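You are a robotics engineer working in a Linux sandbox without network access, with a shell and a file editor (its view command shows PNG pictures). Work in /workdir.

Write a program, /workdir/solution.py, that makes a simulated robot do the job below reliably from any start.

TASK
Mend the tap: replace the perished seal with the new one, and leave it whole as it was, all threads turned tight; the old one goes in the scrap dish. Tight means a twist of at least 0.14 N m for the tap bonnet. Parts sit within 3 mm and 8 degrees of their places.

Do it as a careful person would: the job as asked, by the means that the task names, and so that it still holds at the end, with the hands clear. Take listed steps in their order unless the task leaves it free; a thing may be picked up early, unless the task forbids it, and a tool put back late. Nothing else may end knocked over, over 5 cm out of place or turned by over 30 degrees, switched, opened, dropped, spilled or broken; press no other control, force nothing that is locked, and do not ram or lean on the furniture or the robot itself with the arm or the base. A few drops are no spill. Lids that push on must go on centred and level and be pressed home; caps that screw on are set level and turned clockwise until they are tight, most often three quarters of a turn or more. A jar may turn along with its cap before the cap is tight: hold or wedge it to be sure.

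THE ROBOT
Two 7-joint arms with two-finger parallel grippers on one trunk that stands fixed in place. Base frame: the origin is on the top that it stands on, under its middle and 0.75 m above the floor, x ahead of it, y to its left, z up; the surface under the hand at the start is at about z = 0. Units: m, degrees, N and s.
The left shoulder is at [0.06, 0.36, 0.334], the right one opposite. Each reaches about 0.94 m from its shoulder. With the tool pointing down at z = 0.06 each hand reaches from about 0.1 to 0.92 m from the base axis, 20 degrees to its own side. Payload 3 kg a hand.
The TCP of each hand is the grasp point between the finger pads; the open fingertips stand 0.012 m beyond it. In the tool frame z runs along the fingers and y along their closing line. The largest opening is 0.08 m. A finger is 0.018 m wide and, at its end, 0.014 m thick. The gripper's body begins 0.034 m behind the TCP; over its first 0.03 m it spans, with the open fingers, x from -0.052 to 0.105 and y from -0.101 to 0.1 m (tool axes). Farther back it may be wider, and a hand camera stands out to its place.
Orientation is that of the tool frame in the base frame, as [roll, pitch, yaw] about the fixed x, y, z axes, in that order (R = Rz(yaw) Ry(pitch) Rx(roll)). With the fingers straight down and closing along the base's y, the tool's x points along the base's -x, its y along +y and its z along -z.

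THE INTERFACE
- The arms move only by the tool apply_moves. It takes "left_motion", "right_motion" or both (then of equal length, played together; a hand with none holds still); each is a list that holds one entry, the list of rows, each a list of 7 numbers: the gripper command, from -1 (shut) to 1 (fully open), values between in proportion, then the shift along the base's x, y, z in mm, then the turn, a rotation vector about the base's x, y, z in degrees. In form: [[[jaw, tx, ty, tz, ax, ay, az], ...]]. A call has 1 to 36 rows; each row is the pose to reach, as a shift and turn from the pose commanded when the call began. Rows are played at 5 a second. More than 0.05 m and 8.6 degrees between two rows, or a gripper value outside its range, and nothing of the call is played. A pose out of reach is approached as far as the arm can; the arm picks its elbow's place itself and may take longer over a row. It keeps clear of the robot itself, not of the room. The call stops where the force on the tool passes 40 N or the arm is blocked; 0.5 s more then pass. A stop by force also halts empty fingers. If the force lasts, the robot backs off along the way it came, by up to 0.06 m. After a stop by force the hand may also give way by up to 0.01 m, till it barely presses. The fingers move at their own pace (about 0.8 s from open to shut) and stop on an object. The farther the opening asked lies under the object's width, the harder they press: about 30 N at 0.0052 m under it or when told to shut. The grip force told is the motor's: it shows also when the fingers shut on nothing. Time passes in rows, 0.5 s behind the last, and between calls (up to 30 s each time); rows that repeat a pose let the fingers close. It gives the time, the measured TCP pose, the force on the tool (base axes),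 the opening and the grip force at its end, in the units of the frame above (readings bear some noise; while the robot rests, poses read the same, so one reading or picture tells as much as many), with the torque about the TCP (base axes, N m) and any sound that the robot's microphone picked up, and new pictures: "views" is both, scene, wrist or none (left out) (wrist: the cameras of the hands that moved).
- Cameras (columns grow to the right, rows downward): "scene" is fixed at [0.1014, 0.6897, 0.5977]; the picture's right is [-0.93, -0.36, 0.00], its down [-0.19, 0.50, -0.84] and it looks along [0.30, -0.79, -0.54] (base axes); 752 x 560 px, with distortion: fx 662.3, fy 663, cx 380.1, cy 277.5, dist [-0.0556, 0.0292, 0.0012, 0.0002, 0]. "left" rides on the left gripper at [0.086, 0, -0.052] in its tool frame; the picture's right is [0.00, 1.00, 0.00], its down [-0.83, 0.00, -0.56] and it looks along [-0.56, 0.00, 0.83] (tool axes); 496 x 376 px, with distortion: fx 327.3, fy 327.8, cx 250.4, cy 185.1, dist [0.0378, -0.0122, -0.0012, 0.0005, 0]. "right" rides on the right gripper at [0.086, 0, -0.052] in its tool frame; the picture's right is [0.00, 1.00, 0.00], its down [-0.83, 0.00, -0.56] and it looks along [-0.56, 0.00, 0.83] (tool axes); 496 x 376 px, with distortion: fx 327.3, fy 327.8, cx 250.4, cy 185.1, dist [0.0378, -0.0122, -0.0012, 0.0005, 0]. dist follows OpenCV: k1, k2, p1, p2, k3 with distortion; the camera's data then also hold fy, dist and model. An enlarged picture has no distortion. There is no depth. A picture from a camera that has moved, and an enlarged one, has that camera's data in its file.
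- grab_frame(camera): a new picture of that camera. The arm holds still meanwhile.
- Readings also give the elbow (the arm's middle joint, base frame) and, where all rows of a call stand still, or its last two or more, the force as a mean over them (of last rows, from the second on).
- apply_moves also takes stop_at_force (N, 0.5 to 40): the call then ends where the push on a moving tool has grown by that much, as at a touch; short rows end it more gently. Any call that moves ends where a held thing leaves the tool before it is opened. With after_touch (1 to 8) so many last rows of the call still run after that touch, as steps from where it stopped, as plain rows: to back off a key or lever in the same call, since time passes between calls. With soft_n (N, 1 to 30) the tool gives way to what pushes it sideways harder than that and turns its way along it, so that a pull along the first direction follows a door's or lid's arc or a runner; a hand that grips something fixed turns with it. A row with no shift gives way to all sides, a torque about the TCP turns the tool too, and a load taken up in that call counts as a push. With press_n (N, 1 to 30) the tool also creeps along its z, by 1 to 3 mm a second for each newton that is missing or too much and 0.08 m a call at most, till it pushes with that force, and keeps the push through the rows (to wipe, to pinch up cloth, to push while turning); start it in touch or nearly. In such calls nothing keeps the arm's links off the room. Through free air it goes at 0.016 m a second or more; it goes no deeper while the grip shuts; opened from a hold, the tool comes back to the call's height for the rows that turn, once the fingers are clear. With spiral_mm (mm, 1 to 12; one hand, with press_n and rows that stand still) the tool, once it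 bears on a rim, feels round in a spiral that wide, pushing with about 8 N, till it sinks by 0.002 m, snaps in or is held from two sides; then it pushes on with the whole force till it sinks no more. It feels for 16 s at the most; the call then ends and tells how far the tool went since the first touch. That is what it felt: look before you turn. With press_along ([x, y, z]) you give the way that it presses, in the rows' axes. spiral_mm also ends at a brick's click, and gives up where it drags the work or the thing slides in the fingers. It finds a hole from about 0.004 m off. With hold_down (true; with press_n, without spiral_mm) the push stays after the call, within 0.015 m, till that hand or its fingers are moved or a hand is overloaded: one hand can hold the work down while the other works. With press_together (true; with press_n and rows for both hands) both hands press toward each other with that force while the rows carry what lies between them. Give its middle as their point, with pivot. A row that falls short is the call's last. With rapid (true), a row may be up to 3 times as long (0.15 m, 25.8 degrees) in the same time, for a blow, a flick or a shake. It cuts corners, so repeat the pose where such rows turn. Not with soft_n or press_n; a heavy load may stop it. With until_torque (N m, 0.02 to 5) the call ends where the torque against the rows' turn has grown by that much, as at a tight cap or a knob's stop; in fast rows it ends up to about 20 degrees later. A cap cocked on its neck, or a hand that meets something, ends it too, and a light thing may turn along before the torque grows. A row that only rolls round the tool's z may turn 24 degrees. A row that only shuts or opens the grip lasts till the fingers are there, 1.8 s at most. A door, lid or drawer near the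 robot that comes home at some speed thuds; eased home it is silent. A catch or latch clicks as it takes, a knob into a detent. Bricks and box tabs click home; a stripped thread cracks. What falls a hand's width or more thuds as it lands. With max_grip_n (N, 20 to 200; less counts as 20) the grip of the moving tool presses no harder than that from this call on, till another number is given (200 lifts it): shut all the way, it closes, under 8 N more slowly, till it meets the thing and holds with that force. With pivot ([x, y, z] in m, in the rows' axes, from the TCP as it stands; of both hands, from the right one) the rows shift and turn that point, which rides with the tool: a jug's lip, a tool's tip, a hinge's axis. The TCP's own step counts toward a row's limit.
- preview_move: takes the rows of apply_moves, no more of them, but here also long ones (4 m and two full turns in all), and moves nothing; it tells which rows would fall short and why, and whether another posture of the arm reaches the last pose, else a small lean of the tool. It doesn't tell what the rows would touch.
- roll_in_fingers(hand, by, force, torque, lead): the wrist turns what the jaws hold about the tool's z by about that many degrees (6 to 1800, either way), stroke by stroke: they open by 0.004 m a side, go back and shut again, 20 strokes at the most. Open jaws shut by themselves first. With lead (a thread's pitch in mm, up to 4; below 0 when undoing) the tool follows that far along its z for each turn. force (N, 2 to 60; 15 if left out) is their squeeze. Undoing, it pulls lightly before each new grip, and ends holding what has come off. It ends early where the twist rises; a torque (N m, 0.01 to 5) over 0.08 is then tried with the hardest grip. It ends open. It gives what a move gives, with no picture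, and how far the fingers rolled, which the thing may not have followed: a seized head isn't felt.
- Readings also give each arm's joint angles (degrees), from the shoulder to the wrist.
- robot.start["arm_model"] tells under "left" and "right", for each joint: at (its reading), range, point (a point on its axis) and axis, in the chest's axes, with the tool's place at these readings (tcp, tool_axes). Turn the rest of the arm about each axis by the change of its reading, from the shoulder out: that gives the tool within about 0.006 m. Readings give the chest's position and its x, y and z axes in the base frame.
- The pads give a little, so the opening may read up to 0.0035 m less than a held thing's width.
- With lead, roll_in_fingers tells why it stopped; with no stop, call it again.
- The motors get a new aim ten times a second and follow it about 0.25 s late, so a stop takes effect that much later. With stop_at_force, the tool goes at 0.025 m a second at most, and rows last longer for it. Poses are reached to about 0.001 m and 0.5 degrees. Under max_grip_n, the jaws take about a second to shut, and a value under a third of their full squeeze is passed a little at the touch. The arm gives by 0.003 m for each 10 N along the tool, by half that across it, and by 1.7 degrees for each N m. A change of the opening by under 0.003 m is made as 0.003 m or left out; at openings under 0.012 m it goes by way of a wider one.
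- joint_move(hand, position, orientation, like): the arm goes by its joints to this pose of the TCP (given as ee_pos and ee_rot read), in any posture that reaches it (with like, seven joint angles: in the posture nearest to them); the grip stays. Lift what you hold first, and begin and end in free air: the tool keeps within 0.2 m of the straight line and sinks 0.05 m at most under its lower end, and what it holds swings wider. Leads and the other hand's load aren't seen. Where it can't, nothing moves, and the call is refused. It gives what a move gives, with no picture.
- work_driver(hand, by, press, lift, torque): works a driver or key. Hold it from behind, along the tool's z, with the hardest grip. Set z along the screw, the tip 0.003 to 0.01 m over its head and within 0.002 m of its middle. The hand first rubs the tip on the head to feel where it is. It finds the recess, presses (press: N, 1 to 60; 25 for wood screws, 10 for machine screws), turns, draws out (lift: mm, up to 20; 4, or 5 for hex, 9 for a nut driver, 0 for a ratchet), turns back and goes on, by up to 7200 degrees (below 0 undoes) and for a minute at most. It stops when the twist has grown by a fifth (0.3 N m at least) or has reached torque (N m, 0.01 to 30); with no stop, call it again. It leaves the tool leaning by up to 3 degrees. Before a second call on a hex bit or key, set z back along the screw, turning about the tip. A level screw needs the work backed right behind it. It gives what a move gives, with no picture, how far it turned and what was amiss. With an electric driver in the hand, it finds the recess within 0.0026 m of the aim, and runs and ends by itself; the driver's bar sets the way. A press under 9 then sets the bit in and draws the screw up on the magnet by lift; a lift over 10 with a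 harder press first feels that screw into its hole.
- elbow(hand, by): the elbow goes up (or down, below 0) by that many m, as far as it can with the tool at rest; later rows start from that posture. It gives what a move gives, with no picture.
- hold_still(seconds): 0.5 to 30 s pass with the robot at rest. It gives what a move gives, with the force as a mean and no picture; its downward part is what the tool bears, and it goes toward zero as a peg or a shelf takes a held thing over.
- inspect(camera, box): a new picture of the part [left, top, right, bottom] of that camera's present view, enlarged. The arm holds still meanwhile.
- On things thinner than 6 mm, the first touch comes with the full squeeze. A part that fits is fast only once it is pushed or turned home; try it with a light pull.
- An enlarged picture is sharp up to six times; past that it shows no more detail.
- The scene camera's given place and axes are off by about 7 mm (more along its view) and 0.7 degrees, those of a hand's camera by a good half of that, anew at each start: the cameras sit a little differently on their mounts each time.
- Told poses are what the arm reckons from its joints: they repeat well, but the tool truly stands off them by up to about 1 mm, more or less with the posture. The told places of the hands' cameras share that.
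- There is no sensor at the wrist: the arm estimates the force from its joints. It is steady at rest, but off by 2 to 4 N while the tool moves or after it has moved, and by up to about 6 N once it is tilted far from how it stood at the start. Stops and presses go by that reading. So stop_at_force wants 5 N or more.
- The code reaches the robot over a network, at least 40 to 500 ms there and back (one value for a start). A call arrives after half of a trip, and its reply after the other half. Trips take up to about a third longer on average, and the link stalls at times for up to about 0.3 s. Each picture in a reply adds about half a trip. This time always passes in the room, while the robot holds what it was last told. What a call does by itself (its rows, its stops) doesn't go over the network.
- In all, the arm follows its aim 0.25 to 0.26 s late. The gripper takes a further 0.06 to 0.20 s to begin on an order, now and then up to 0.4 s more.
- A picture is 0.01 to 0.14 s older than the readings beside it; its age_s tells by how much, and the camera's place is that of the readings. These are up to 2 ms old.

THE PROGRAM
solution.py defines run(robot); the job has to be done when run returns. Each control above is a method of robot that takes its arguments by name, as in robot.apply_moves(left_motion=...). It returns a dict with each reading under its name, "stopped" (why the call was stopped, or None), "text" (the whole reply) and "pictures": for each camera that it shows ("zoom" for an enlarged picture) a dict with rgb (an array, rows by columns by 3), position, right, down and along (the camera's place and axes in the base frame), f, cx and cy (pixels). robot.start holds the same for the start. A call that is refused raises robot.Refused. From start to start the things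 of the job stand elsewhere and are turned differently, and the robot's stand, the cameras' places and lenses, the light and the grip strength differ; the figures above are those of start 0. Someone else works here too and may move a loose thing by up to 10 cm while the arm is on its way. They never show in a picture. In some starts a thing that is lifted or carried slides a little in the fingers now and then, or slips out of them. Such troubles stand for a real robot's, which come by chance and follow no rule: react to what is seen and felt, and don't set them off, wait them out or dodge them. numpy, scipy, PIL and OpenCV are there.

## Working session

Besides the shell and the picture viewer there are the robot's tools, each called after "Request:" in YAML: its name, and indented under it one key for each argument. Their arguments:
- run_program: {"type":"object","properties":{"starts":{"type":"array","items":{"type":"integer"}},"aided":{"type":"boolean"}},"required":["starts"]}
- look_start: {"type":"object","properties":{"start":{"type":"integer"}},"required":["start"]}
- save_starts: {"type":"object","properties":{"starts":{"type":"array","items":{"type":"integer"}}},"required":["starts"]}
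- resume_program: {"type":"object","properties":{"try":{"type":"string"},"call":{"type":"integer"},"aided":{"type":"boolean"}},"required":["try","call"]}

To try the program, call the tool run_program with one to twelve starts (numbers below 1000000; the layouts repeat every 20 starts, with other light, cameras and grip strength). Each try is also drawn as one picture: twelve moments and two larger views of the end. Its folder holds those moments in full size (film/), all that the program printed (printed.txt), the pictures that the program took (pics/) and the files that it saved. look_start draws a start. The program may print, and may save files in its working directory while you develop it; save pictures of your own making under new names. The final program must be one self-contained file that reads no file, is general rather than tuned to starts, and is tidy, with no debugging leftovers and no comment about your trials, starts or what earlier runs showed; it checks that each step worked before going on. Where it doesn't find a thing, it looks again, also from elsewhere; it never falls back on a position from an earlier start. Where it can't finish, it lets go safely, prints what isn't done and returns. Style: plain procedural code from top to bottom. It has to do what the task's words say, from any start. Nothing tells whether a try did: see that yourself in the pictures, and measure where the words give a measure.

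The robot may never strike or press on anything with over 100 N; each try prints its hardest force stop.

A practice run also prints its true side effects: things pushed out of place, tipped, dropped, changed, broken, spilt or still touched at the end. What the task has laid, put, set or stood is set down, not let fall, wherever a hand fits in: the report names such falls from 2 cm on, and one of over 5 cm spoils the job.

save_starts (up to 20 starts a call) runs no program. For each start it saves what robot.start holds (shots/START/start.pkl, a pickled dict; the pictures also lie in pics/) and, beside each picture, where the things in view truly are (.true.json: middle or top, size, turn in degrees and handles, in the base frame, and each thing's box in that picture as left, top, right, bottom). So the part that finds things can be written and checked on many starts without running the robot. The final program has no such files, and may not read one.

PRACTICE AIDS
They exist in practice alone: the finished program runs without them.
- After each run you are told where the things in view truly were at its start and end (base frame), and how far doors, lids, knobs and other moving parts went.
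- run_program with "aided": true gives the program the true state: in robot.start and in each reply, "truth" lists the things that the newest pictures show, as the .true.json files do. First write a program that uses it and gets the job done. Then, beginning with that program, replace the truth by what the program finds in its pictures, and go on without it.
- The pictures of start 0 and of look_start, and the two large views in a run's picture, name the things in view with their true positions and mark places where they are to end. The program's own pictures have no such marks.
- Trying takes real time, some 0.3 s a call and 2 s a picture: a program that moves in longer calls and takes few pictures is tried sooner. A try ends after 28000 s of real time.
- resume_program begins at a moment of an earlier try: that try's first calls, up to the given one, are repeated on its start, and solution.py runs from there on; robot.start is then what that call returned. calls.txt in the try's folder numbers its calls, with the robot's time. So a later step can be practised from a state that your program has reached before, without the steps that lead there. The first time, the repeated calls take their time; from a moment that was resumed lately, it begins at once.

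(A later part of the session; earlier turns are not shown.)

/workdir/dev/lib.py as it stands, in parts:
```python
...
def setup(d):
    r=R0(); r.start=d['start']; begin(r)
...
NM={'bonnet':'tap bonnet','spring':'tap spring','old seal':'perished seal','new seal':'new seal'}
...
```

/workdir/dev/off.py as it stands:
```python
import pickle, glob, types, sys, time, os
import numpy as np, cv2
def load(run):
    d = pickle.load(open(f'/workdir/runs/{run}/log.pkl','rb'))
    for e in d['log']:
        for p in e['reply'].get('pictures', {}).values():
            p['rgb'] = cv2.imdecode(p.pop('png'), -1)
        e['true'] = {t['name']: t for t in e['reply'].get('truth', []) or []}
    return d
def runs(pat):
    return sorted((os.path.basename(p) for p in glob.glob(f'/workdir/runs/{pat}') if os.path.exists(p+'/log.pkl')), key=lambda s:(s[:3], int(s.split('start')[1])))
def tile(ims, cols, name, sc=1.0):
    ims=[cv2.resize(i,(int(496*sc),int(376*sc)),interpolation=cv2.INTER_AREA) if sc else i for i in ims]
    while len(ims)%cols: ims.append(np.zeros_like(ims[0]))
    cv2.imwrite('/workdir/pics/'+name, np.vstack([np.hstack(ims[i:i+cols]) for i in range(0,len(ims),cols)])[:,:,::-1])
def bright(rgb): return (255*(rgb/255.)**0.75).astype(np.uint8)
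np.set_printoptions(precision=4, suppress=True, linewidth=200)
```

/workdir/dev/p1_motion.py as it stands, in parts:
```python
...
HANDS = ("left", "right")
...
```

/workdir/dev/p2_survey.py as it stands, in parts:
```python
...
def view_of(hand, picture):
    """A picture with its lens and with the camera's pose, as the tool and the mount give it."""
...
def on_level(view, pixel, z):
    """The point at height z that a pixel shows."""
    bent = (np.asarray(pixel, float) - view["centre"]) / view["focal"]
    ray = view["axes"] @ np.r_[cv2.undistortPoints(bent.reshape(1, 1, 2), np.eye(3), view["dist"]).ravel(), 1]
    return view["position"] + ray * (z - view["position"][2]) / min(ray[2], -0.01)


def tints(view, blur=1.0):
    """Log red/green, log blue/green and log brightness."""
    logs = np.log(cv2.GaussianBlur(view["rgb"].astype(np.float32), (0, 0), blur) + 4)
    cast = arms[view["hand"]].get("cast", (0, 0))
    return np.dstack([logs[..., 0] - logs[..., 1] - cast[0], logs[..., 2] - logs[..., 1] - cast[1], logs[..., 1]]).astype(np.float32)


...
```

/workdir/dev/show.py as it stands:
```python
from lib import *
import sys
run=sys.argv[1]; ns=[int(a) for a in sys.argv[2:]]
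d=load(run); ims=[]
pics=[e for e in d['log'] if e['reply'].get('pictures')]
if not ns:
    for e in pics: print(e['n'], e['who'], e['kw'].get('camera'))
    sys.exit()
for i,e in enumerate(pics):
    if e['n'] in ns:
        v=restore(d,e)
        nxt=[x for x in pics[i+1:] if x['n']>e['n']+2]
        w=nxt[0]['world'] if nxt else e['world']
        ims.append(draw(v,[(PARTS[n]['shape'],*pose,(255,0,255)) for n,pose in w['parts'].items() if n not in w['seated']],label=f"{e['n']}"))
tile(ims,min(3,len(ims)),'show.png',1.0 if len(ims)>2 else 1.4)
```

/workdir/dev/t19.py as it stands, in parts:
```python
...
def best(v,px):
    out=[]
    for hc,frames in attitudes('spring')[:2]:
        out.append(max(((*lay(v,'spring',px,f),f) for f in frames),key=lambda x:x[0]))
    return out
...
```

View /workdir/runs/030_start23/film.png

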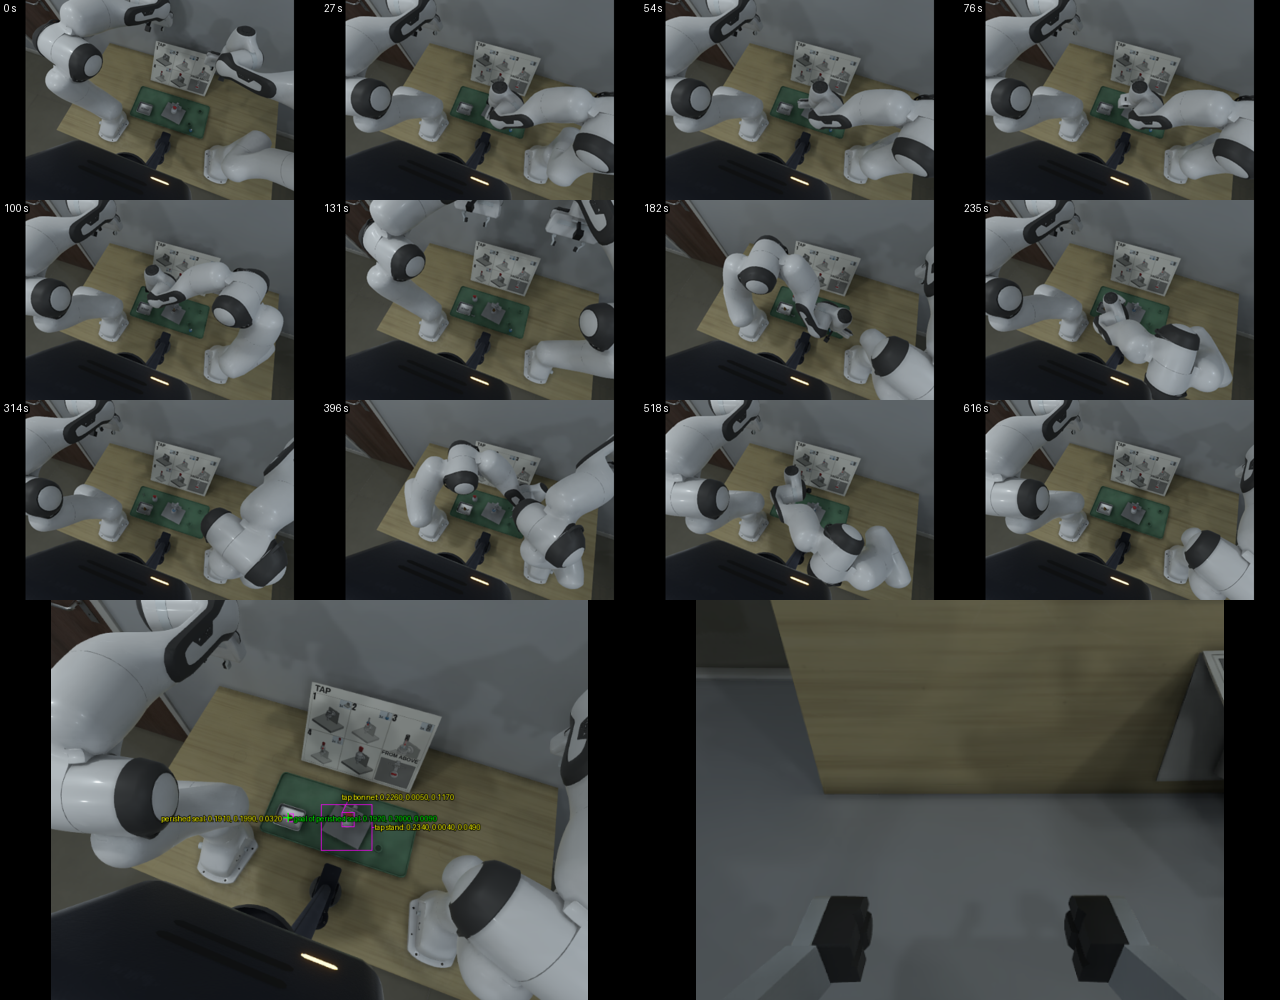

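```bash
cd /workdir; grep -n -B3 -A2 -E "leant|meet the other" runs/030_start23/trace.txt | grep -v "^.*! \['hardest" | cut -c1-420 | head -70
```

```text
215-Trouble: the spring slipped out of the fingers
216-#160 420s bring/let_go/release/jaws l [0.2609, -0.1355, 0.0439] [-179.9, -50.9, 94.9] F [1.6, 1.7, 1.0] Tz 0.39 o 0.0161 0.0 j [46, 61, 35, 80, -34, 103, 6] 
217-#161 423s bring/let_go/release/shift/go l [0.2627, -0.165, 0.0678] [-179.9, -50.9, 94.9] F [-0.4, 3.1, 1.0] Tz 0.13 o 0.0161 0.1 j [34, 87, 76, 66, -68, 128, 18] 
218:   ! ['left hand out of reach, approached as far as the arm can: row 5 (row 5: the arm would meet the other arm; short by 0.007 m and 0.0 degrees)']
219-Trouble: the left hand did not get through
220-#162 424s bring/let_go/release/jaws l [0.2627, -0.165, 0.0678] [-180.0, -50.9, 94.9] F [-0.2, 3.1, 1.0] Tz 0.14 o 0.0161 0.1 j [34, 87, 76, 66, -68, 128, 18] 
221-#163 425s bring/let_go/release/shift/go l [0.2627, -0.165, 0.0678] [-180.0, -50.9, 94.9] F [-0.3, 3.2, 1.0] Tz 0.16 o 0.0161 0.0 j [34, 87, 76, 66, -68, 128, 18] 
222:   ! ['left hand out of reach, approached as far as the arm can: row 1 (row 1: the arm would meet the other arm; short by 0.007 m and 0.0 degrees)']
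223-Trouble: the left hand did not get through
224-#164 426s bring/let_go/release/jaws l [0.2627, -0.165, 0.0678] [-180.0, -50.9, 94.9] F [-0.3, 3.1, 1.0] Tz 0.15 o 0.0161 0.1 j [34, 87, 76, 66, -68, 128, 18] 
225-#165 426s bring/let_go/release/shift/go l [0.2627, -0.165, 0.0678] [-180.0, -50.9, 94.9] F [-0.4, 3.2, 1.0] Tz 0.14 o 0.0161 0.0 j [34, 87, 76, 66, -68, 128, 18] 
226:   ! ['left hand out of reach, approached as far as the arm can: row 1 (row 1: the arm would meet the other arm; short by 0.007 m and 0.0 degrees)']
227-Trouble: the left hand did not get through
228-#166 432s bring/seek/survey l [0.3745, 0.1703, 0.5302] [-179.7, -29.9, 179.7] F [1.9, 1.7, 2.8] Tz 0.22 o 0.0797 0.0 j [-53, 65, 125, 103, -21, 123, 82] 
--
239-#173 441s bring/look_at/travel/park r [0.4194, -0.4706, 0.4202] [179.9, -0.1, 179.8] F [-0.5, -0.2, 0.7] Tz 0.02 o 0.0797 0.1 j [-72, -47, 41, 136, 29, 84, -45] 
240-#174 445s bring/look_at/travel/park l [0.4197, 0.4697, 0.42] [179.9, 0.0, -179.9] F [0.9, 0.6, -0.3] Tz 0.03 o 0.0595 0.2 j [-104, 83, 131, 131, -55, 114, 38] 
241-#175 448s bring/look_at/travel/park l [0.4054, 0.5609, 0.3839] [128.5, -47.1, -145.4] F [1.8, 3.4, 2.7] Tz 0.81 o 0.0595 0.0 j [-89, 33, 91, 112, -49, 136, 21] STOP
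242:   ! ['the left wrist leant on something, up to 106 N', 'hardest press of base, trunk or arm so far: 105 N', 'stopped (left hand): the arm was blocked (hand on something outside); the commanded pose is now the measured one']
243-#176 454s bring/look_at/travel l [0.26, -0.1335, 0.0864] [180.0, -0.3, 135.2] F [-1.5, 2.2, 0.4] Tz 0.06 o 0.0595 0.1 j [9, 41, 57, 126, -54, 43, 59] 
244:   ! ['the left wrist leant on something, up to 8 N', 'hardest press of base, trunk or arm so far: 105 N']
245-#177 bring/look_at/zoom inspect left
246-   n spring 0.66
--
275-#190 487s bring/look_at/travel/park l [0.4195, 0.47, 0.4191] [-179.9, -0.2, 179.9] F [0.3, 0.2, 0.3] Tz 0.19 o 0.06 0.0 j [-110, 76, 130, 132, -51, 107, 33] 
277-#191 492s bring/look_at/travel/park l [0.5165, 0.3486, 0.3728] [-179.5, -19.0, -179.0] F [1.6, 1.6, 1.0] Tz 0.11 o 0.06 0.0 j [-92, 31, 106, 115, -22, 93, 24] STOP
278:   ! ['the left wrist leant on something, up to 911 N', 'hardest press of base, trunk or arm so far: 906 N', 'stopped (left hand): the arm was blocked (hand on something outside); the commanded pose is now the measured one']
279-#192 498s bring/look_at/travel r [0.2835, 0.1608, 0.1101] [179.9, -0.2, -75.2] F [-1.3, -0.5, 0.4] Tz -0.04 o 0.0598 0.1 j [-52, -48, 116, 119, 58, 52, -74] 
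--
284-#194 500s bring/pick/travel/park l [0.4203, 0.4698, 0.4203] [179.9, 0.0, -179.9] F [-0.7, 0.5, -1.7] Tz 0.27 o 0.06 0.0 j [-126, 60, 132, 134, -40, 93, 22] 
286-#195 506s bring/pick/travel/park l [0.4207, 0.4697, 0.4204] [179.9, 0.0, -179.8] F [-0.3, 0.8, 0.1] Tz 0.08 o 0.06 0.0 j [-17, -33, 0, 138, 0, 76, -17] 
287:   ! ['the left wrist leant on something, up to 17 N', 'hardest press of base, trunk or arm so far: 906 N']
288-#196 512s bring/pick/travel/park r [0.4202, -0.4703, 0.4196] [179.9, 0.0, 180.0] F [1.1, -0.1, 1.3] Tz 0.03 o 0.0247 0.1 j [-63, -42, 35, 137, 23, 81, -39] 
```

```bash
cd /workdir; grep -n -B7 -A1 -E "^Trouble: the (spring sl|fingers did)" runs/030_start23/trace.txt runs/030_start31/trace.txt | cut -d: -f2- | sed -E 's/^runs[^ ]*txt-//' | cut -c1-260; cat dev/lib.py; ls shots shots/0 shots/0/pics
```

```text
72-   n plan right ('straight', 0) 0.37 2.04 tray
73-#58 106s bring/pick/travel r [0.2258, 0.005, 0.1532] [-179.7, 0.1, -75.1] F [0.8, -0.8, 1.0] Tz 0.11 o 0.0295 0.0 j [42, -6, 24, 156, 4, 29, -42] 
74-#59 109s bring/pick/go r [0.2267, 0.0051, 0.1083] [-179.8, 0.1, -75.1] F [-0.1, -1.3, 0.8] Tz 0.26 o 0.0295 0.0 j [41, 4, 24, 156, -4, 20, -36] 
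75-#60 111s bring/pick/jaws r [0.2268, 0.0051, 0.1084] [179.9, 0.1, -74.7] F [0.0, -1.2, 0.5] Tz 0.29 o 0.0132 29.5 j [41, 4, 24, 156, -4, 21, -37] 
76-#61 113s bring/pick/shift/go r [0.2267, 0.0051, 0.1684] [179.9, 0.1, -74.7] F [0.6, -0.5, -1.1] Tz -0.02 o 0.0132 29.9 j [42, -8, 25, 156, 7, 32, -45] 
77-#62 116s bring/put/travel r [0.1637, 0.1124, 0.1368] [180.0, -0.2, -104.6] F [1.1, 0.0, 1.0] Tz 0.2 o 0.0 23.3 j [46, 10, 30, 140, -10, 31, 10] STOP
 thud', 'stopped in row 11 (right hand): the held thing left the tool; the commanded pose is now the measured one']
79:Trouble: the spring slipped out of the fingers
80-#63 117s bring/let_go/release/jaws r [0.1637, 0.1125, 0.1367] [180.0, -0.2, -104.6] F [1.3, -0.6, 0.9] Tz 0.21 o 0.0161 0.1 j [46, 10, 30, 140, -10, 31, 10] 
--
177-#133 335s bring/pick/shift/go r [0.321, 0.2756, 0.0718] [179.9, 32.9, 39.8] F [-0.7, -2.0, 1.5] Tz 0.19 o 0.0127 30.4 j [-102, -77, 140, 38, 49, 106, -167] 
178-#134 344s bring/put/travel r [0.3496, -0.0008, 0.2705] [-179.9, 0.0, -149.7] F [0.4, -0.1, -0.3] Tz 0.03 o 0.0127 29.4 j [-34, -54, 75, 135, 55, 74, -19] 
179-#135 348s bring/put/travel r [0.2661, -0.132, 0.0715] [179.8, -42.8, 144.9] F [-0.5, -2.0, 2.3] Tz 0.11 o 0.0127 29.8 j [-67, -44, 104, 154, 81, 86, 4] 
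180-#136 bring/put/wide grab_frame right
181-   n spot 0.71 0.0
182-#137 351s bring/put/set_down/go r [0.266, -0.132, 0.0379] [179.8, -42.8, 144.9] F [-1.3, -0.1, 2.3] Tz 0.51 o 0.0 20.5 j [-73, -48, 112, 152, 86, 86, 1] STOP
 the held thing left the tool; the commanded pose is now the measured one']
184:Trouble: the spring slipped out of the fingers
185-#138 352s bring/let_go/release/jaws r [0.266, -0.132, 0.0379] [179.8, -42.8, 144.9] F [-1.4, -0.1, 2.4] Tz 0.5 o 0.0161 0.1 j [-73, -48, 112, 152, 86, 86, 1] 
--
208-#155 404s bring/pick/shift/go l [0.2725, -0.1396, 0.0755] [179.9, 25.2, -40.1] F [-0.1, 2.4, -1.1] Tz 0.26 o 0.0127 29.7 j [52, 34, 13, 109, 3, 60, -158] 
209-#156 412s bring/put/travel l [0.3458, -0.0056, 0.2618] [180.0, -2.3, 147.8] F [1.6, 1.9, 1.1] Tz 0.21 o 0.0127 29.9 j [48, -8, 3, 138, 2, 52, 18] 
210-#157 417s bring/put/travel l [0.2608, -0.1353, 0.0709] [-179.9, -50.9, 94.9] F [1.2, 3.2, 1.3] Tz 0.35 o 0.0127 30.6 j [45, 58, 36, 81, -33, 104, 6] 
211-#158 bring/put/wide grab_frame left
212-   n spot 0.47 0.0
213-#159 419s bring/put/set_down/go l [0.2606, -0.1356, 0.0439] [-179.9, -50.9, 94.9] F [0.6, 1.3, 0.8] Tz 0.39 o 0.0 23.5 j [46, 61, 35, 80, -34, 103, 6] STOP
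 the held thing left the tool; the commanded pose is now the measured one']
215:Trouble: the spring slipped out of the fingers
216-#160 420s bring/let_go/release/jaws l [0.2609, -0.1355, 0.0439] [-179.9, -50.9, 94.9] F [1.6, 1.7, 1.0] Tz 0.39 o 0.0161 0.0 j [46, 61, 35, 80, -34, 103, 6] 
--
133-#99 198s bring/look_at/travel l [0.3075, -0.0684, 0.0854] [-179.8, -0.1, 119.8] F [-0.5, 0.3, 0.1] Tz 0.25 o 0.0595 0.0 j [18, 23, 38, 137, -31, 28, 22] 
134-#100 bring/look_at/zoom inspect left
135-   n spring 0.67
136-   n plan left ('straight', 0) 0.29 0.93 tap
137-#101 201s bring/pick/travel l [0.3076, -0.0693, 0.0707] [-179.8, 0.0, 119.8] F [0.5, -0.9, 0.3] Tz 0.25 o 0.0295 0.0 j [20, 26, 36, 136, -34, 27, 24] 
138-#102 205s bring/pick/go l [0.3078, -0.0697, 0.0258] [-179.8, 0.0, 119.8] F [1.3, -0.7, -0.4] Tz 0.26 o 0.0295 0.1 j [26, 32, 28, 133, -40, 23, 28] 
139-#103 207s bring/pick/jaws l [0.3079, -0.0698, 0.0259] [-179.8, 0.0, 119.8] F [1.1, -0.7, -0.4] Tz 0.22 o 0.0 33.2 j [26, 32, 28, 133, -40, 23, 28] 
140:Trouble: the fingers did not close on the spring
141-#104 208s bring/let_go/release/jaws l [0.3078, -0.0698, 0.0259] [-179.8, 0.0, 119.8] F [1.2, -0.7, -0.4] Tz 0.23 o 0.0161 0.1 j [26, 32, 28, 133, -40, 23, 28] 
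import sys, glob; sys.path.insert(0,'/workdir/dev')
from off import *
for f in sorted(glob.glob('/workdir/dev/p[1-9]_*.py')):
    exec(compile(open(f).read(), f, 'exec'), globals())
class R0: pass
NOTES=[]
def note(*a): NOTES.append(a)
def setup(d):
    r=R0(); r.start=d['start']; begin(r)
def tool_of(view):
    frame = view['axes'] @ CAM_AXES_T
    return view['position'] - frame @ np.array([0.086,0,-0.052]), frame
def draw(view, items, flip=True, sc=1.0, label=None):
    im=bright(view['rgb']); im=cv2.resize(im,None,fx=sc,fy=sc,interpolation=cv2.INTER_CUBIC)
    for shape,p,frame,col in items:
        for q in project(view, trace(view,shape,p,frame)[0]):
            cv2.circle(im,tuple(np.clip(np.round(((q+.5)*sc-.5)*16),-1e6,1e6).astype(int).tolist()),12,col,-1,cv2.LINE_AA,4)
    im = im[::-1,::-1].copy() if flip else im
    if label: cv2.putText(im,label,(3,int(22*sc)),0,0.7*sc,(255,255,0),2)
    return im
def pose_of(reply,h):
    return np.array(reply[h+'_ee_pos']), Rotation.from_euler('xyz',reply[h+'_ee_rot'],degrees=True).as_matrix()
NM={'bonnet':'tap bonnet','spring':'tap spring','old seal':'perished seal','new seal':'new seal'}
HT={'bonnet':.072,'spring':.022,'old seal':.046,'new seal':.046}
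def zooms(pat, cache={}):
    """All tagged zooms with calibrated views."""
    out=[]
    for r in runs(pat):
        d=load(r); setup(d); e=d['log'][1]; take_in(e['reply'])
        vs=[view_of(h,e['reply']['pictures'][h]) for h in HANDS]; [calibrate(v) for v in vs]; read_bench(vs)
        T={t['name']:t for t in d['start']['truth']}; T={**{k:v for k,v in all_true(d).items() if k in ('scrap dish','tap stand','tap kit tray')},**T}; tap=np.array(T['tap bonnet']['centre']) if 'tap bonnet' in T else None
        for e in d['log']:
            if 'left_ee_pos' in e['reply']: take_in(e['reply'])
            T.update(e['true'])
            if tap is None and 'tap bonnet' in T: tap=np.array(T['tap bonnet']['centre'])
            if 'zoom' in e['reply'].get('pictures',{}):
                h=e['kw']['camera']
                if h=='scene': continue
                out.append(dict(run=r,n=e['n'],tag=e.get('tag',''),view=view_of(h,e['reply']['pictures']['zoom']),T=dict(T),hand=h,p=arms[h]['p'],frame=arms[h]['frame'],opening=arms[h]['opening'],cast=arms[h]['cast'],tap=tap))
    return out
def tfoot(z,name): return np.array(z['T'][NM[name]]['centre'])-Z*HT[name]/2
def true_world(z):
    T=z['T']; arms.setdefault(z['hand'],{})['cast']=z['cast']
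    for k,n in (('plate','tap stand'),('dish','scrap dish'),('tray','tap kit tray')):
        world[k]=at_height(T[n]['centre'],0),turn(Z,T[n]['yaw']+90)
    world['tap']=at_height(z['tap'],0)

def all_true(d):
    T={t['name']:t for t in d['start'].get('truth',[])}
    for e in d['log']: T.update(e['true'])
    return T
def restore(d,e):
    setup(d); world.update(e['world'])
    for h in HANDS: arms[h].update(e['arms'][h])
    h=e['kw']['camera']; P=e['reply']['pictures']
    return view_of(h,P['zoom'] if 'zoom' in P else P[h])
shots:
0
1
10
11
12
13
14
15
16
17
18
19
2
3
4
5
6
7
8
9

shots/0:
pics
start.pkl

shots/0/pics:
000_left.json
000_left.png
000_left.true.json
000_right.json
000_right.png
000_right.true.json
000_scene.json
000_scene.png
000_scene.true.json
```

```bash
cd /workdir; python - <<'E'
import cv2, numpy as np
ims=[]
for s in range(20):
    im=cv2.imread(f'shots/{s}/pics/000_scene.png'); im=cv2.resize(im,(376,280),interpolation=cv2.INTER_AREA); im=np.clip(im*(110/im.mean()),0,255).astype(np.uint8)
    cv2.putText(im,str(s),(5,20),0,0.7,(255,0,255),2); ims.append(im)
cv2.imwrite('pics/scenes.png',np.vstack([np.hstack(ims[i:i+5]) for i in range(0,20,5)]))
E
```

```text
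(no output)
```

View /workdir/pics/scenes.png

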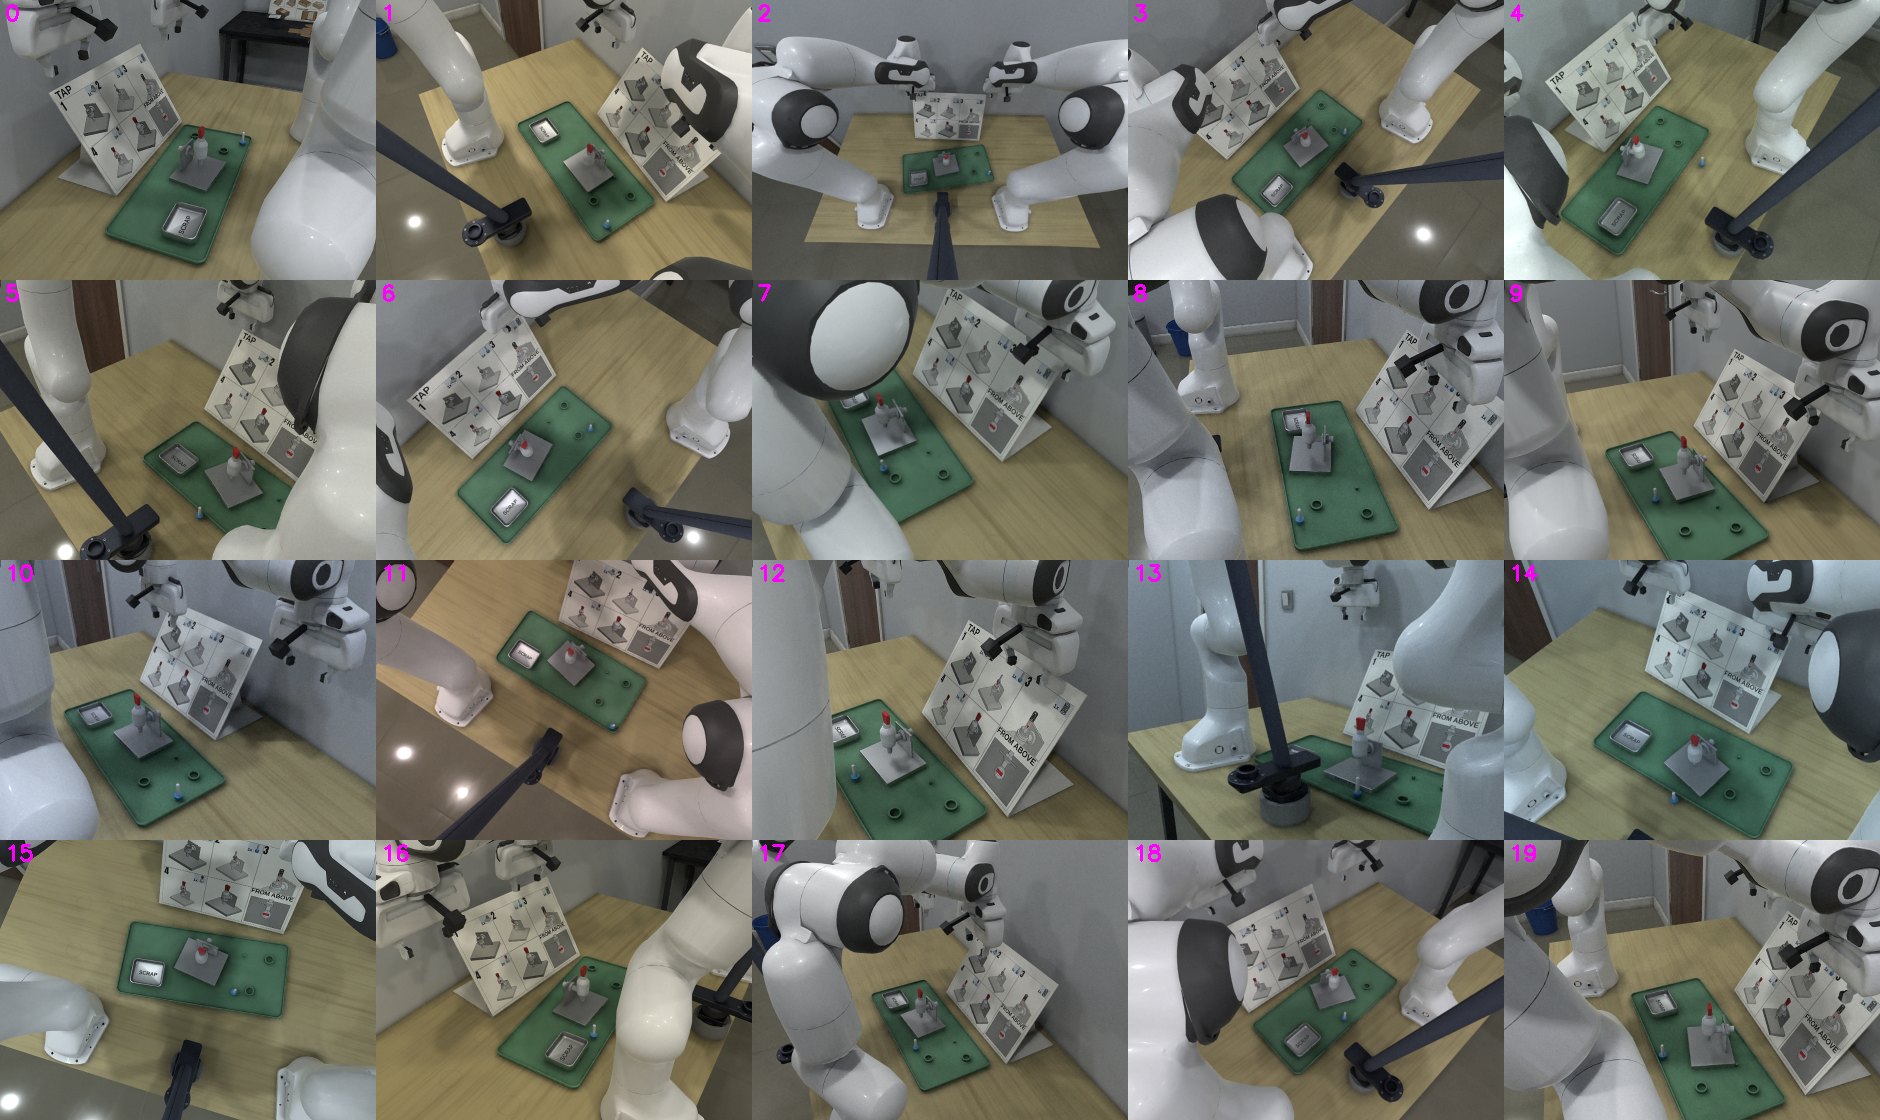

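```bash
cd /workdir/dev; export OMP_NUM_THREADS=1 OPENBLAS_NUM_THREADS=1; cat > t23.py <<'E'
from lib import *
import pickle, json
ims=[]
for s in range(20):
    st=pickle.load(open(f'/workdir/shots/{s}/start.pkl','rb')); setup({'start':st})
    T={t['name']:t for f in ('scene','left','right') for t in (lambda j: j if isinstance(j,list) else j.get('things',j))(json.load(open(f'/workdir/shots/{s}/pics/000_{f}.true.json')))}
    L=T.get('tap leaflet'); pts=[]
    for h in HANDS:
        v=view_of(h,st['pictures'][h]); t=tints(v); wood=t[...,1]<-0.25
        for c in range(20,480,10):
            col=wood[:280,c]; i=np.where(col[:-1]&~col[1:])[0]
            if len(i) and col[max(0,i[-1]-25):i[-1]].all(): pts.append(on_level(v,(c,i[-1]+.5),0))
        if s in (3,0,2,16): ims.append(bright(v['rgb']))
    pts=np.array(pts); best=(0,)
    for a in np.arange(-.3,.3,.005):
        r=pts[:,0]-a*pts[:,1]
        for b in r:
            n=(abs(r-b)<.004).sum()
            if b>.55: best=max(best,(n,a,b))
    print(s,'edge x0 %.3f angle %.1f n %d'%(best[2],-np.degrees(np.arctan(best[1])),best[0]) if len(best)>1 else None,'leaflet',L and (L.get('centre',L.get('middle')),L.get('yaw')), 'tray', T.get('tap kit tray',{}).get('yaw'), st['left_ee_pos'], st['right_ee_pos'])
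tile(ims,4,'show.png',0.7)
E
python t23.py
```

```text
0 edge x0 0.751 angle 0.3 n 44 leaflet ([0.598, -0.063, 0.133], -91.0) tray -89.0 [0.5332, 0.201, 0.3751] [0.5096, -0.227, 0.3268]
1 edge x0 0.699 angle -0.6 n 44 leaflet ([0.571, 0.03, 0.133], -93.0) tray -88.0 [0.4977, 0.2685, 0.3341] [0.4651, -0.1384, 0.3393]
2 edge x0 0.644 angle -0.6 n 37 leaflet ([0.525, -0.027, 0.133], -92.0) tray None [0.5404, 0.1465, 0.2976] [0.5563, -0.3078, 0.2735]
3 edge x0 0.656 angle -1.1 n 25 leaflet ([0.523, 0.041, 0.133], -89.0) tray -89.0 [0.4954, 0.238, 0.2722] [0.4827, -0.1882, 0.2776]
4 edge x0 0.740 angle -0.3 n 50 leaflet ([0.617, -0.231, 0.133], -88.0) tray -88.0 [0.6121, 0.1859, 0.2887] [0.4734, -0.3552, 0.3015]
5 edge x0 0.700 angle -0.0 n 49 leaflet ([0.577, 0.058, 0.133], -91.0) tray None [0.6268, 0.2632, 0.2986] [0.5731, -0.2235, 0.3764]
6 edge x0 0.737 angle -0.0 n 48 leaflet ([0.619, 0.017, 0.133], -90.0) tray None [0.577, 0.3817, 0.3352] [0.582, -0.1274, 0.3417]
7 edge x0 0.689 angle -0.9 n 18 leaflet ([0.559, -0.076, 0.133], -89.0) tray None [0.5199, 0.2198, 0.3027] [0.5528, -0.2892, 0.3043]
8 edge x0 0.738 angle 0.6 n 33 leaflet ([0.61, -0.038, 0.133], -84.0) tray -92.0 [0.5776, 0.2373, 0.3793] [0.5163, -0.2317, 0.3318]
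9 edge x0 0.744 angle -0.9 n 48 leaflet ([0.614, 0.015, 0.133], -87.0) tray None [0.5119, 0.1867, 0.3447] [0.5435, -0.3413, 0.3052]
10 edge x0 0.743 angle -0.3 n 38 leaflet ([0.621, 0.088, 0.133], -87.0) tray -89.0 [0.5403, 0.144, 0.2762] [0.6063, -0.3256, 0.2975]
11 edge x0 0.696 angle 0.3 n 46 leaflet ([0.551, 0.014, 0.133], -86.0) tray -91.0 [0.536, 0.3667, 0.2722] [0.5783, -0.0322, 0.3146]
12 edge x0 0.686 angle -1.1 n 31 leaflet ([0.564, 0.022, 0.133], -91.0) tray -85.0 [0.432, 0.365, 0.3462] [0.5638, -0.0728, 0.2787]
13 edge x0 0.633 angle -0.3 n 9 leaflet ([0.507, 0.05, 0.133], -88.0) tray -81.0 [0.569, 0.3779, 0.3707] [0.469, -0.1248, 0.3242]Traceback (most recent call last):
  File "/workdir/dev/t23.py", line 16, in <module>
    r=pts[:,0]-a*pts[:,1]
      ~~~^^^^^
IndexError: too many indices for array: array is 1-dimensional, but 2 were indexed
```

View /workdir/pics/show.png

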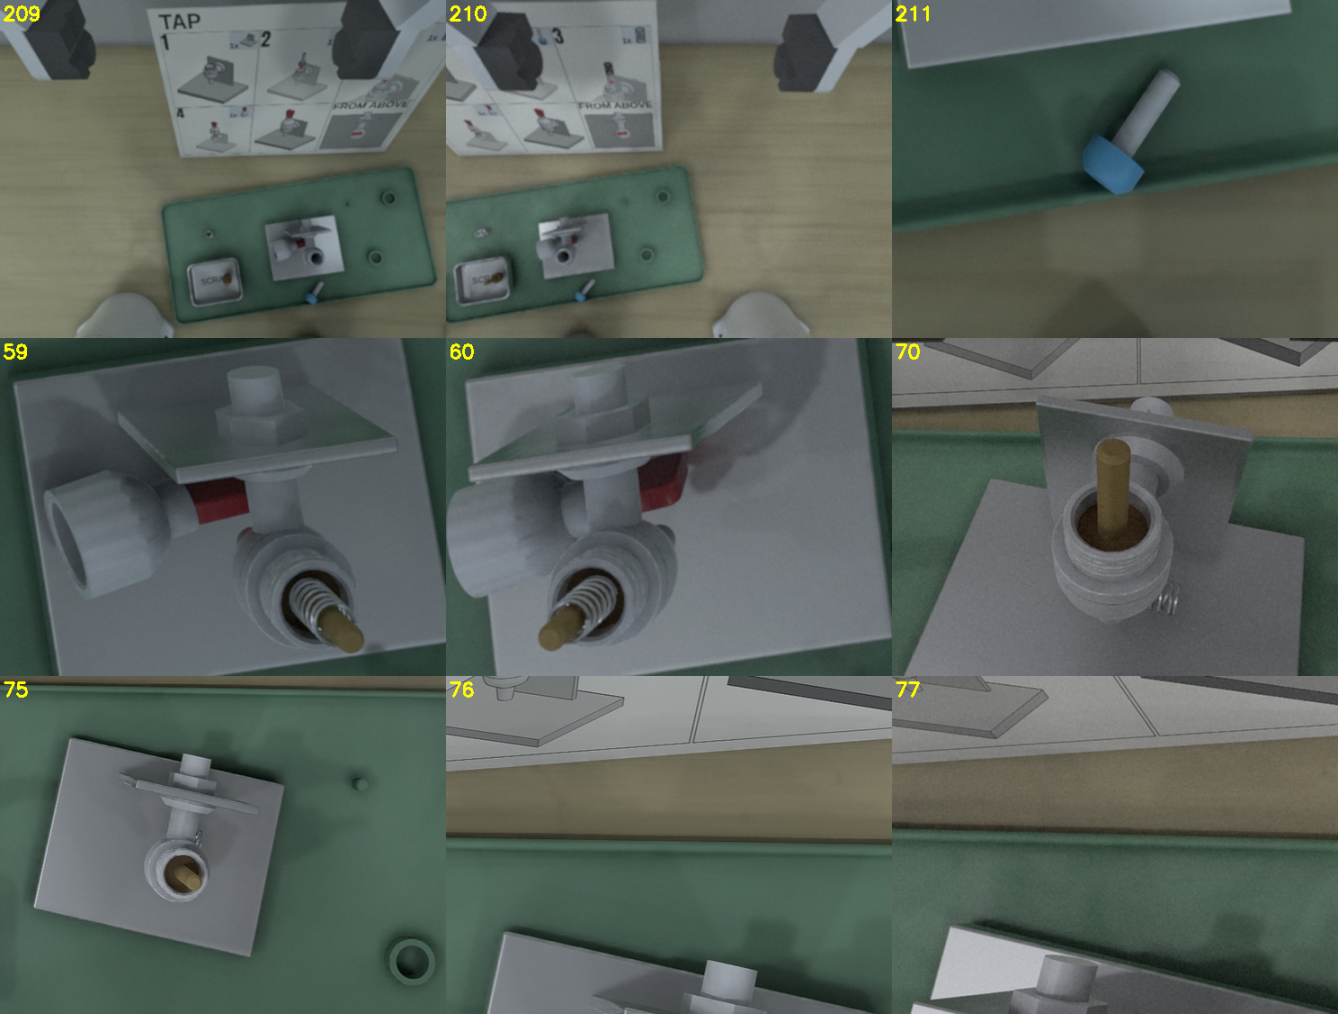

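```bash
cd /workdir; grep -B1 -h -E "out of reach" runs/0{1,2}*/trace.txt | grep -v "^--" | sed -E 's/F \[.*\] Tz.* j / j /; s/approached as far as the arm can//' | cut -c1-200 | uniq | awk 'NR%2{a=$0;next}{print a" ||"$0}' | awk '!s[$3 $4 $5 $6 $7]++' | cut -c1-330 | head -30; grep -l "out of reach" runs/0{1,2}*/trace.txt; grep -l "leant" runs/*/trace.txt; python - <<'E'
import pickle
st=pickle.load(open('/workdir/shots/0/start.pkl','rb'))
for h in ('left','right'):
    print(h, {k:v for k,v in st['arm_model'][h].items()})
E
```

```text
#86 176s travel r [0.2887, 0.097, 0.1997] [-179.8, -44.8, -31.6]  j [34, 19, 45, 124, -57, 76, -37] ||   ! ['right hand out of reach, : row 10 (row 10: the arm would meet the other arm; short by 0.005 m and 5.0 degrees)']
#87 179s travel l [0.2967, -0.1098, 0.2012] [179.8, -45.1, 40.0]  j [17, 40, 69, 114, -68, 98, -27] ||   ! ['left hand out of reach, : row 10 (row 10: the arm would meet the other arm; short by 0.008 m and 7.0 degrees)']
#3 5s get_bearings/survey/apply_moves l [0.3966, 0.2533, 0.4877] [179.9, -22.2, -179.9]  j [-8, -23, 18, 116, 10, 108, 8]  ||   ! ['left hand out of reach, : row 11 (row 11: the arm would meet the other arm; short by 0.028 m and 2.0 degrees)']
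#1 5s go r [0.4614, -0.1403, 0.2647] [179.7, -60.6, -106.7]  j [28, 22, 16, 105, -31, 110, -22]  ||   ! ['right hand out of reach, : row 21 (row 21: the arm would meet the other arm; short by 0.006 m and 5.0 degrees)']
#119 243s bring/pick/travel/apply_moves l [0.3738, 0.0213, 0.12] [179.6, -40.1, -74.9]  j [164, -28, -132, 159, -24, -27, -208]  ||   ! ['left hand out of reach, : row 24 (row 24: joint 1, 7 at its end (1 is at the shoulder); short by 0.026 m and 0.0 degrees)']
#183 331s bring/pick/travel/apply_moves l [0.3748, 0.0143, 0.2391] [-179.9, -33.9, -30.6]  j [164, 27, -101, 154, 69, 7, -209]  ||   ! ['left hand out of reach, : row 10 (row 10: joint 1, 7 at its end (1 is at the shoulder); short by 0.002 m and 6.0 degrees)']
#220 388s bring/pick/travel/apply_moves l [0.3753, 0.0146, 0.2396] [-179.7, -33.7, -30.9]  j [164, 28, -101, 154, 68, 8, -209]  ||   ! ['left hand out of reach, : row 10 (row 10: joint 1, 7 at its end (1 is at the shoulder); short by 0.003 m and 6.0 degrees)']
#295 468s bring/pick/travel/apply_moves l [0.3751, 0.0153, 0.239] [-180.0, -33.8, -30.8]  j [164, 28, -101, 154, 69, 8, -210]  ||   ! ['left hand out of reach, : row 10 (row 10: joint 1, 7 at its end (1 is at the shoulder); short by 0.002 m and 6.0 degrees)']
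#133 366s bring/pick/shift/go l [0.356, -0.1783, 0.0568] [179.7, -49.9, 125.8]  j [51, 84, 34, 26, -25, 123, 13]  ||   ! ['left hand out of reach, : row 7 (row 7: the arm is stretched; short by 0.006 m and 0.0 degrees)']
runs/011_start17/trace.txt
runs/011_start19/trace.txt
runs/022_start16/trace.txt
runs/024_start0/trace.txt
runs/026_start4/trace.txt
runs/028_start10/trace.txt
runs/025_start0/trace.txt
runs/030_start23/trace.txt
left {'at': [12.75, -10.07, 5.5, 123.51, 1.03, 66.55, 17.8], 'range': [[-164.0, 164.0], [-99.0, 99.0], [-164.0, 164.0], [6.0, 174.0], [-164.0, 164.0], [-33.0, 179.0], [-209.0, 119.0]], 'point': [[0.06, 0.36, 0.0], [0.06, 0.36, 0.0], [0.0061, 0.3722, 0.3112], [0.0832, 0.3466, 0.3255], [0.4495, 0.2278, 0.2481], [0.4495, 0.2278, 0.2481], [0.5333, 0.2011, 0.1411]], 'axis': [[0.0, 0.0, -1.0], [0.2207, 0.9753, 0.0], [0.1705, -0.0386, -0.9846], [0.3117, 0.95, 0.0167], [-0.8735, 0.2796, 0.3985], [0.3049, 0.9524, 0.0002], [0.0006, -0.0004, 1.0]], 'slides': [False, False, False, False, False, False, False], 'tcp': [0.5332, 0.2011, 0.0411], 'tool_axes': [[-1.0, -0.0008, 0.0006], [-0.0008, 1.0, 0.0004], [-0.0006, 0.0004, -1.0]]}
right {'at': [10.37, -13.04, 5.88, 133.89, 1.39, 59.18, 15.38], 'range': [[-164.0, 164.0], [-99.0, 99.0], [-164.0, 164.0], [6.0, 174.0], [-164.0, 164.0], [-33.0, 179.0], [-209.0, 119.0]], 'point': [[0.06, -0.36, 0.0], [0.06, -0.36, 0.0], [-0.0102, -0.3728, 0.3079], [0.067, -0.3501, 0.3264], [0.425, -0.2498, 0.2], [0.425, -0.2498, 0.2], [0.5098, -0.2268, 0.0929]], 'axis': [[0.0, 0.0, 1.0], [-0.18, 0.9837, 0.0], [-0.222, -0.0406, 0.9742], [-0.2772, 0.9605, -0.0231], [0.8277, 0.2265, -0.5135], [-0.2653, 0.9642, -0.0023], [-0.0008, -0.0026, -1.0]], 'slides': [False, False, False, False, False, False, False], 'tcp': [0.5097, -0.227, -0.0071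], 'tool_axes': [[-1.0, -0.0001, 0.0008], [-0.0001, 1.0, -0.0026], [-0.0008, -0.0026, -1.0]]}
```

```bash
cd /workdir/dev; export OMP_NUM_THREADS=1 OPENBLAS_NUM_THREADS=1; cat off.py | head -40; cat > tr.py <<'E'
from lib import *
import sys
d=load(sys.argv[1]); last={}
for e in d['log']:
    for k,t in e['true'].items():
        if k in NM.values() or k in ('scrap dish','tap stand'):
            c=np.array(t['centre'])
            if (k not in last or np.linalg.norm(c-last[k])>0.002) and (len(sys.argv)<3 or sys.argv[2] in k): print(e['n'],e['who'],k,t['centre'],t.get('size'),t.get('yaw'))
            last[k]=c
E
python tr.py /workdir/runs/030_start31 spring; python tr.py /workdir/runs/030_start23 spring;  python show.py /workdir/runs/030_start23 136 158 177
```

```text
import pickle, glob, types, sys, time, os
import numpy as np, cv2
def load(run):
    d = pickle.load(open(f'/workdir/runs/{run}/log.pkl','rb'))
    for e in d['log']:
        for p in e['reply'].get('pictures', {}).values():
            p['rgb'] = cv2.imdecode(p.pop('png'), -1)
        e['true'] = {t['name']: t for t in e['reply'].get('truth', []) or []}
    return d
def runs(pat):
    return sorted((os.path.basename(p) for p in glob.glob(f'/workdir/runs/{pat}') if os.path.exists(p+'/log.pkl')), key=lambda s:(s[:3], int(s.split('start')[1])))
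def tile(ims, cols, name, sc=1.0):
    ims=[cv2.resize(i,(int(496*sc),int(376*sc)),interpolation=cv2.INTER_AREA) if sc else i for i in ims]
    while len(ims)%cols: ims.append(np.zeros_like(ims[0]))
    cv2.imwrite('/workdir/pics/'+name, np.vstack([np.hstack(ims[i:i+cols]) for i in range(0,len(ims),cols)])[:,:,::-1])
def bright(rgb): return (255*(rgb/255.)**0.75).astype(np.uint8)
np.set_printoptions(precision=4, suppress=True, linewidth=200)Traceback (most recent call last):
  File "/workdir/dev/tr.py", line 3, in <module>
    d=load(sys.argv[1]); last={}
  File "/workdir/dev/off.py", line 4, in load
    d = pickle.load(open(f'/workdir/runs/{run}/log.pkl','rb'))
                    ~~~~^^^^^^^^^^^^^^^^^^^^^^^^^^^^^^^^^^^^^
FileNotFoundError: [Errno 2] No such file or directory: '/workdir/runs//workdir/runs/030_start31/log.pkl'
Traceback (most recent call last):
  File "/workdir/dev/tr.py", line 3, in <module>
    d=load(sys.argv[1]); last={}
  File "/workdir/dev/off.py", line 4, in load
    d = pickle.load(open(f'/workdir/runs/{run}/log.pkl','rb'))
                    ~~~~^^^^^^^^^^^^^^^^^^^^^^^^^^^^^^^^^^^^^
FileNotFoundError: [Errno 2] No such file or directory: '/workdir/runs//workdir/runs/030_start23/log.pkl'
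Traceback (most recent call last):
  File "/workdir/dev/show.py", line 4, in <module>
    d=load(run); ims=[]
  File "/workdir/dev/off.py", line 4, in load
    d = pickle.load(open(f'/workdir/runs/{run}/log.pkl','rb'))
                    ~~~~^^^^^^^^^^^^^^^^^^^^^^^^^^^^^^^^^^^^^
FileNotFoundError: [Errno 2] No such file or directory: '/workdir/runs//workdir/runs/030_start23/log.pkl'
```

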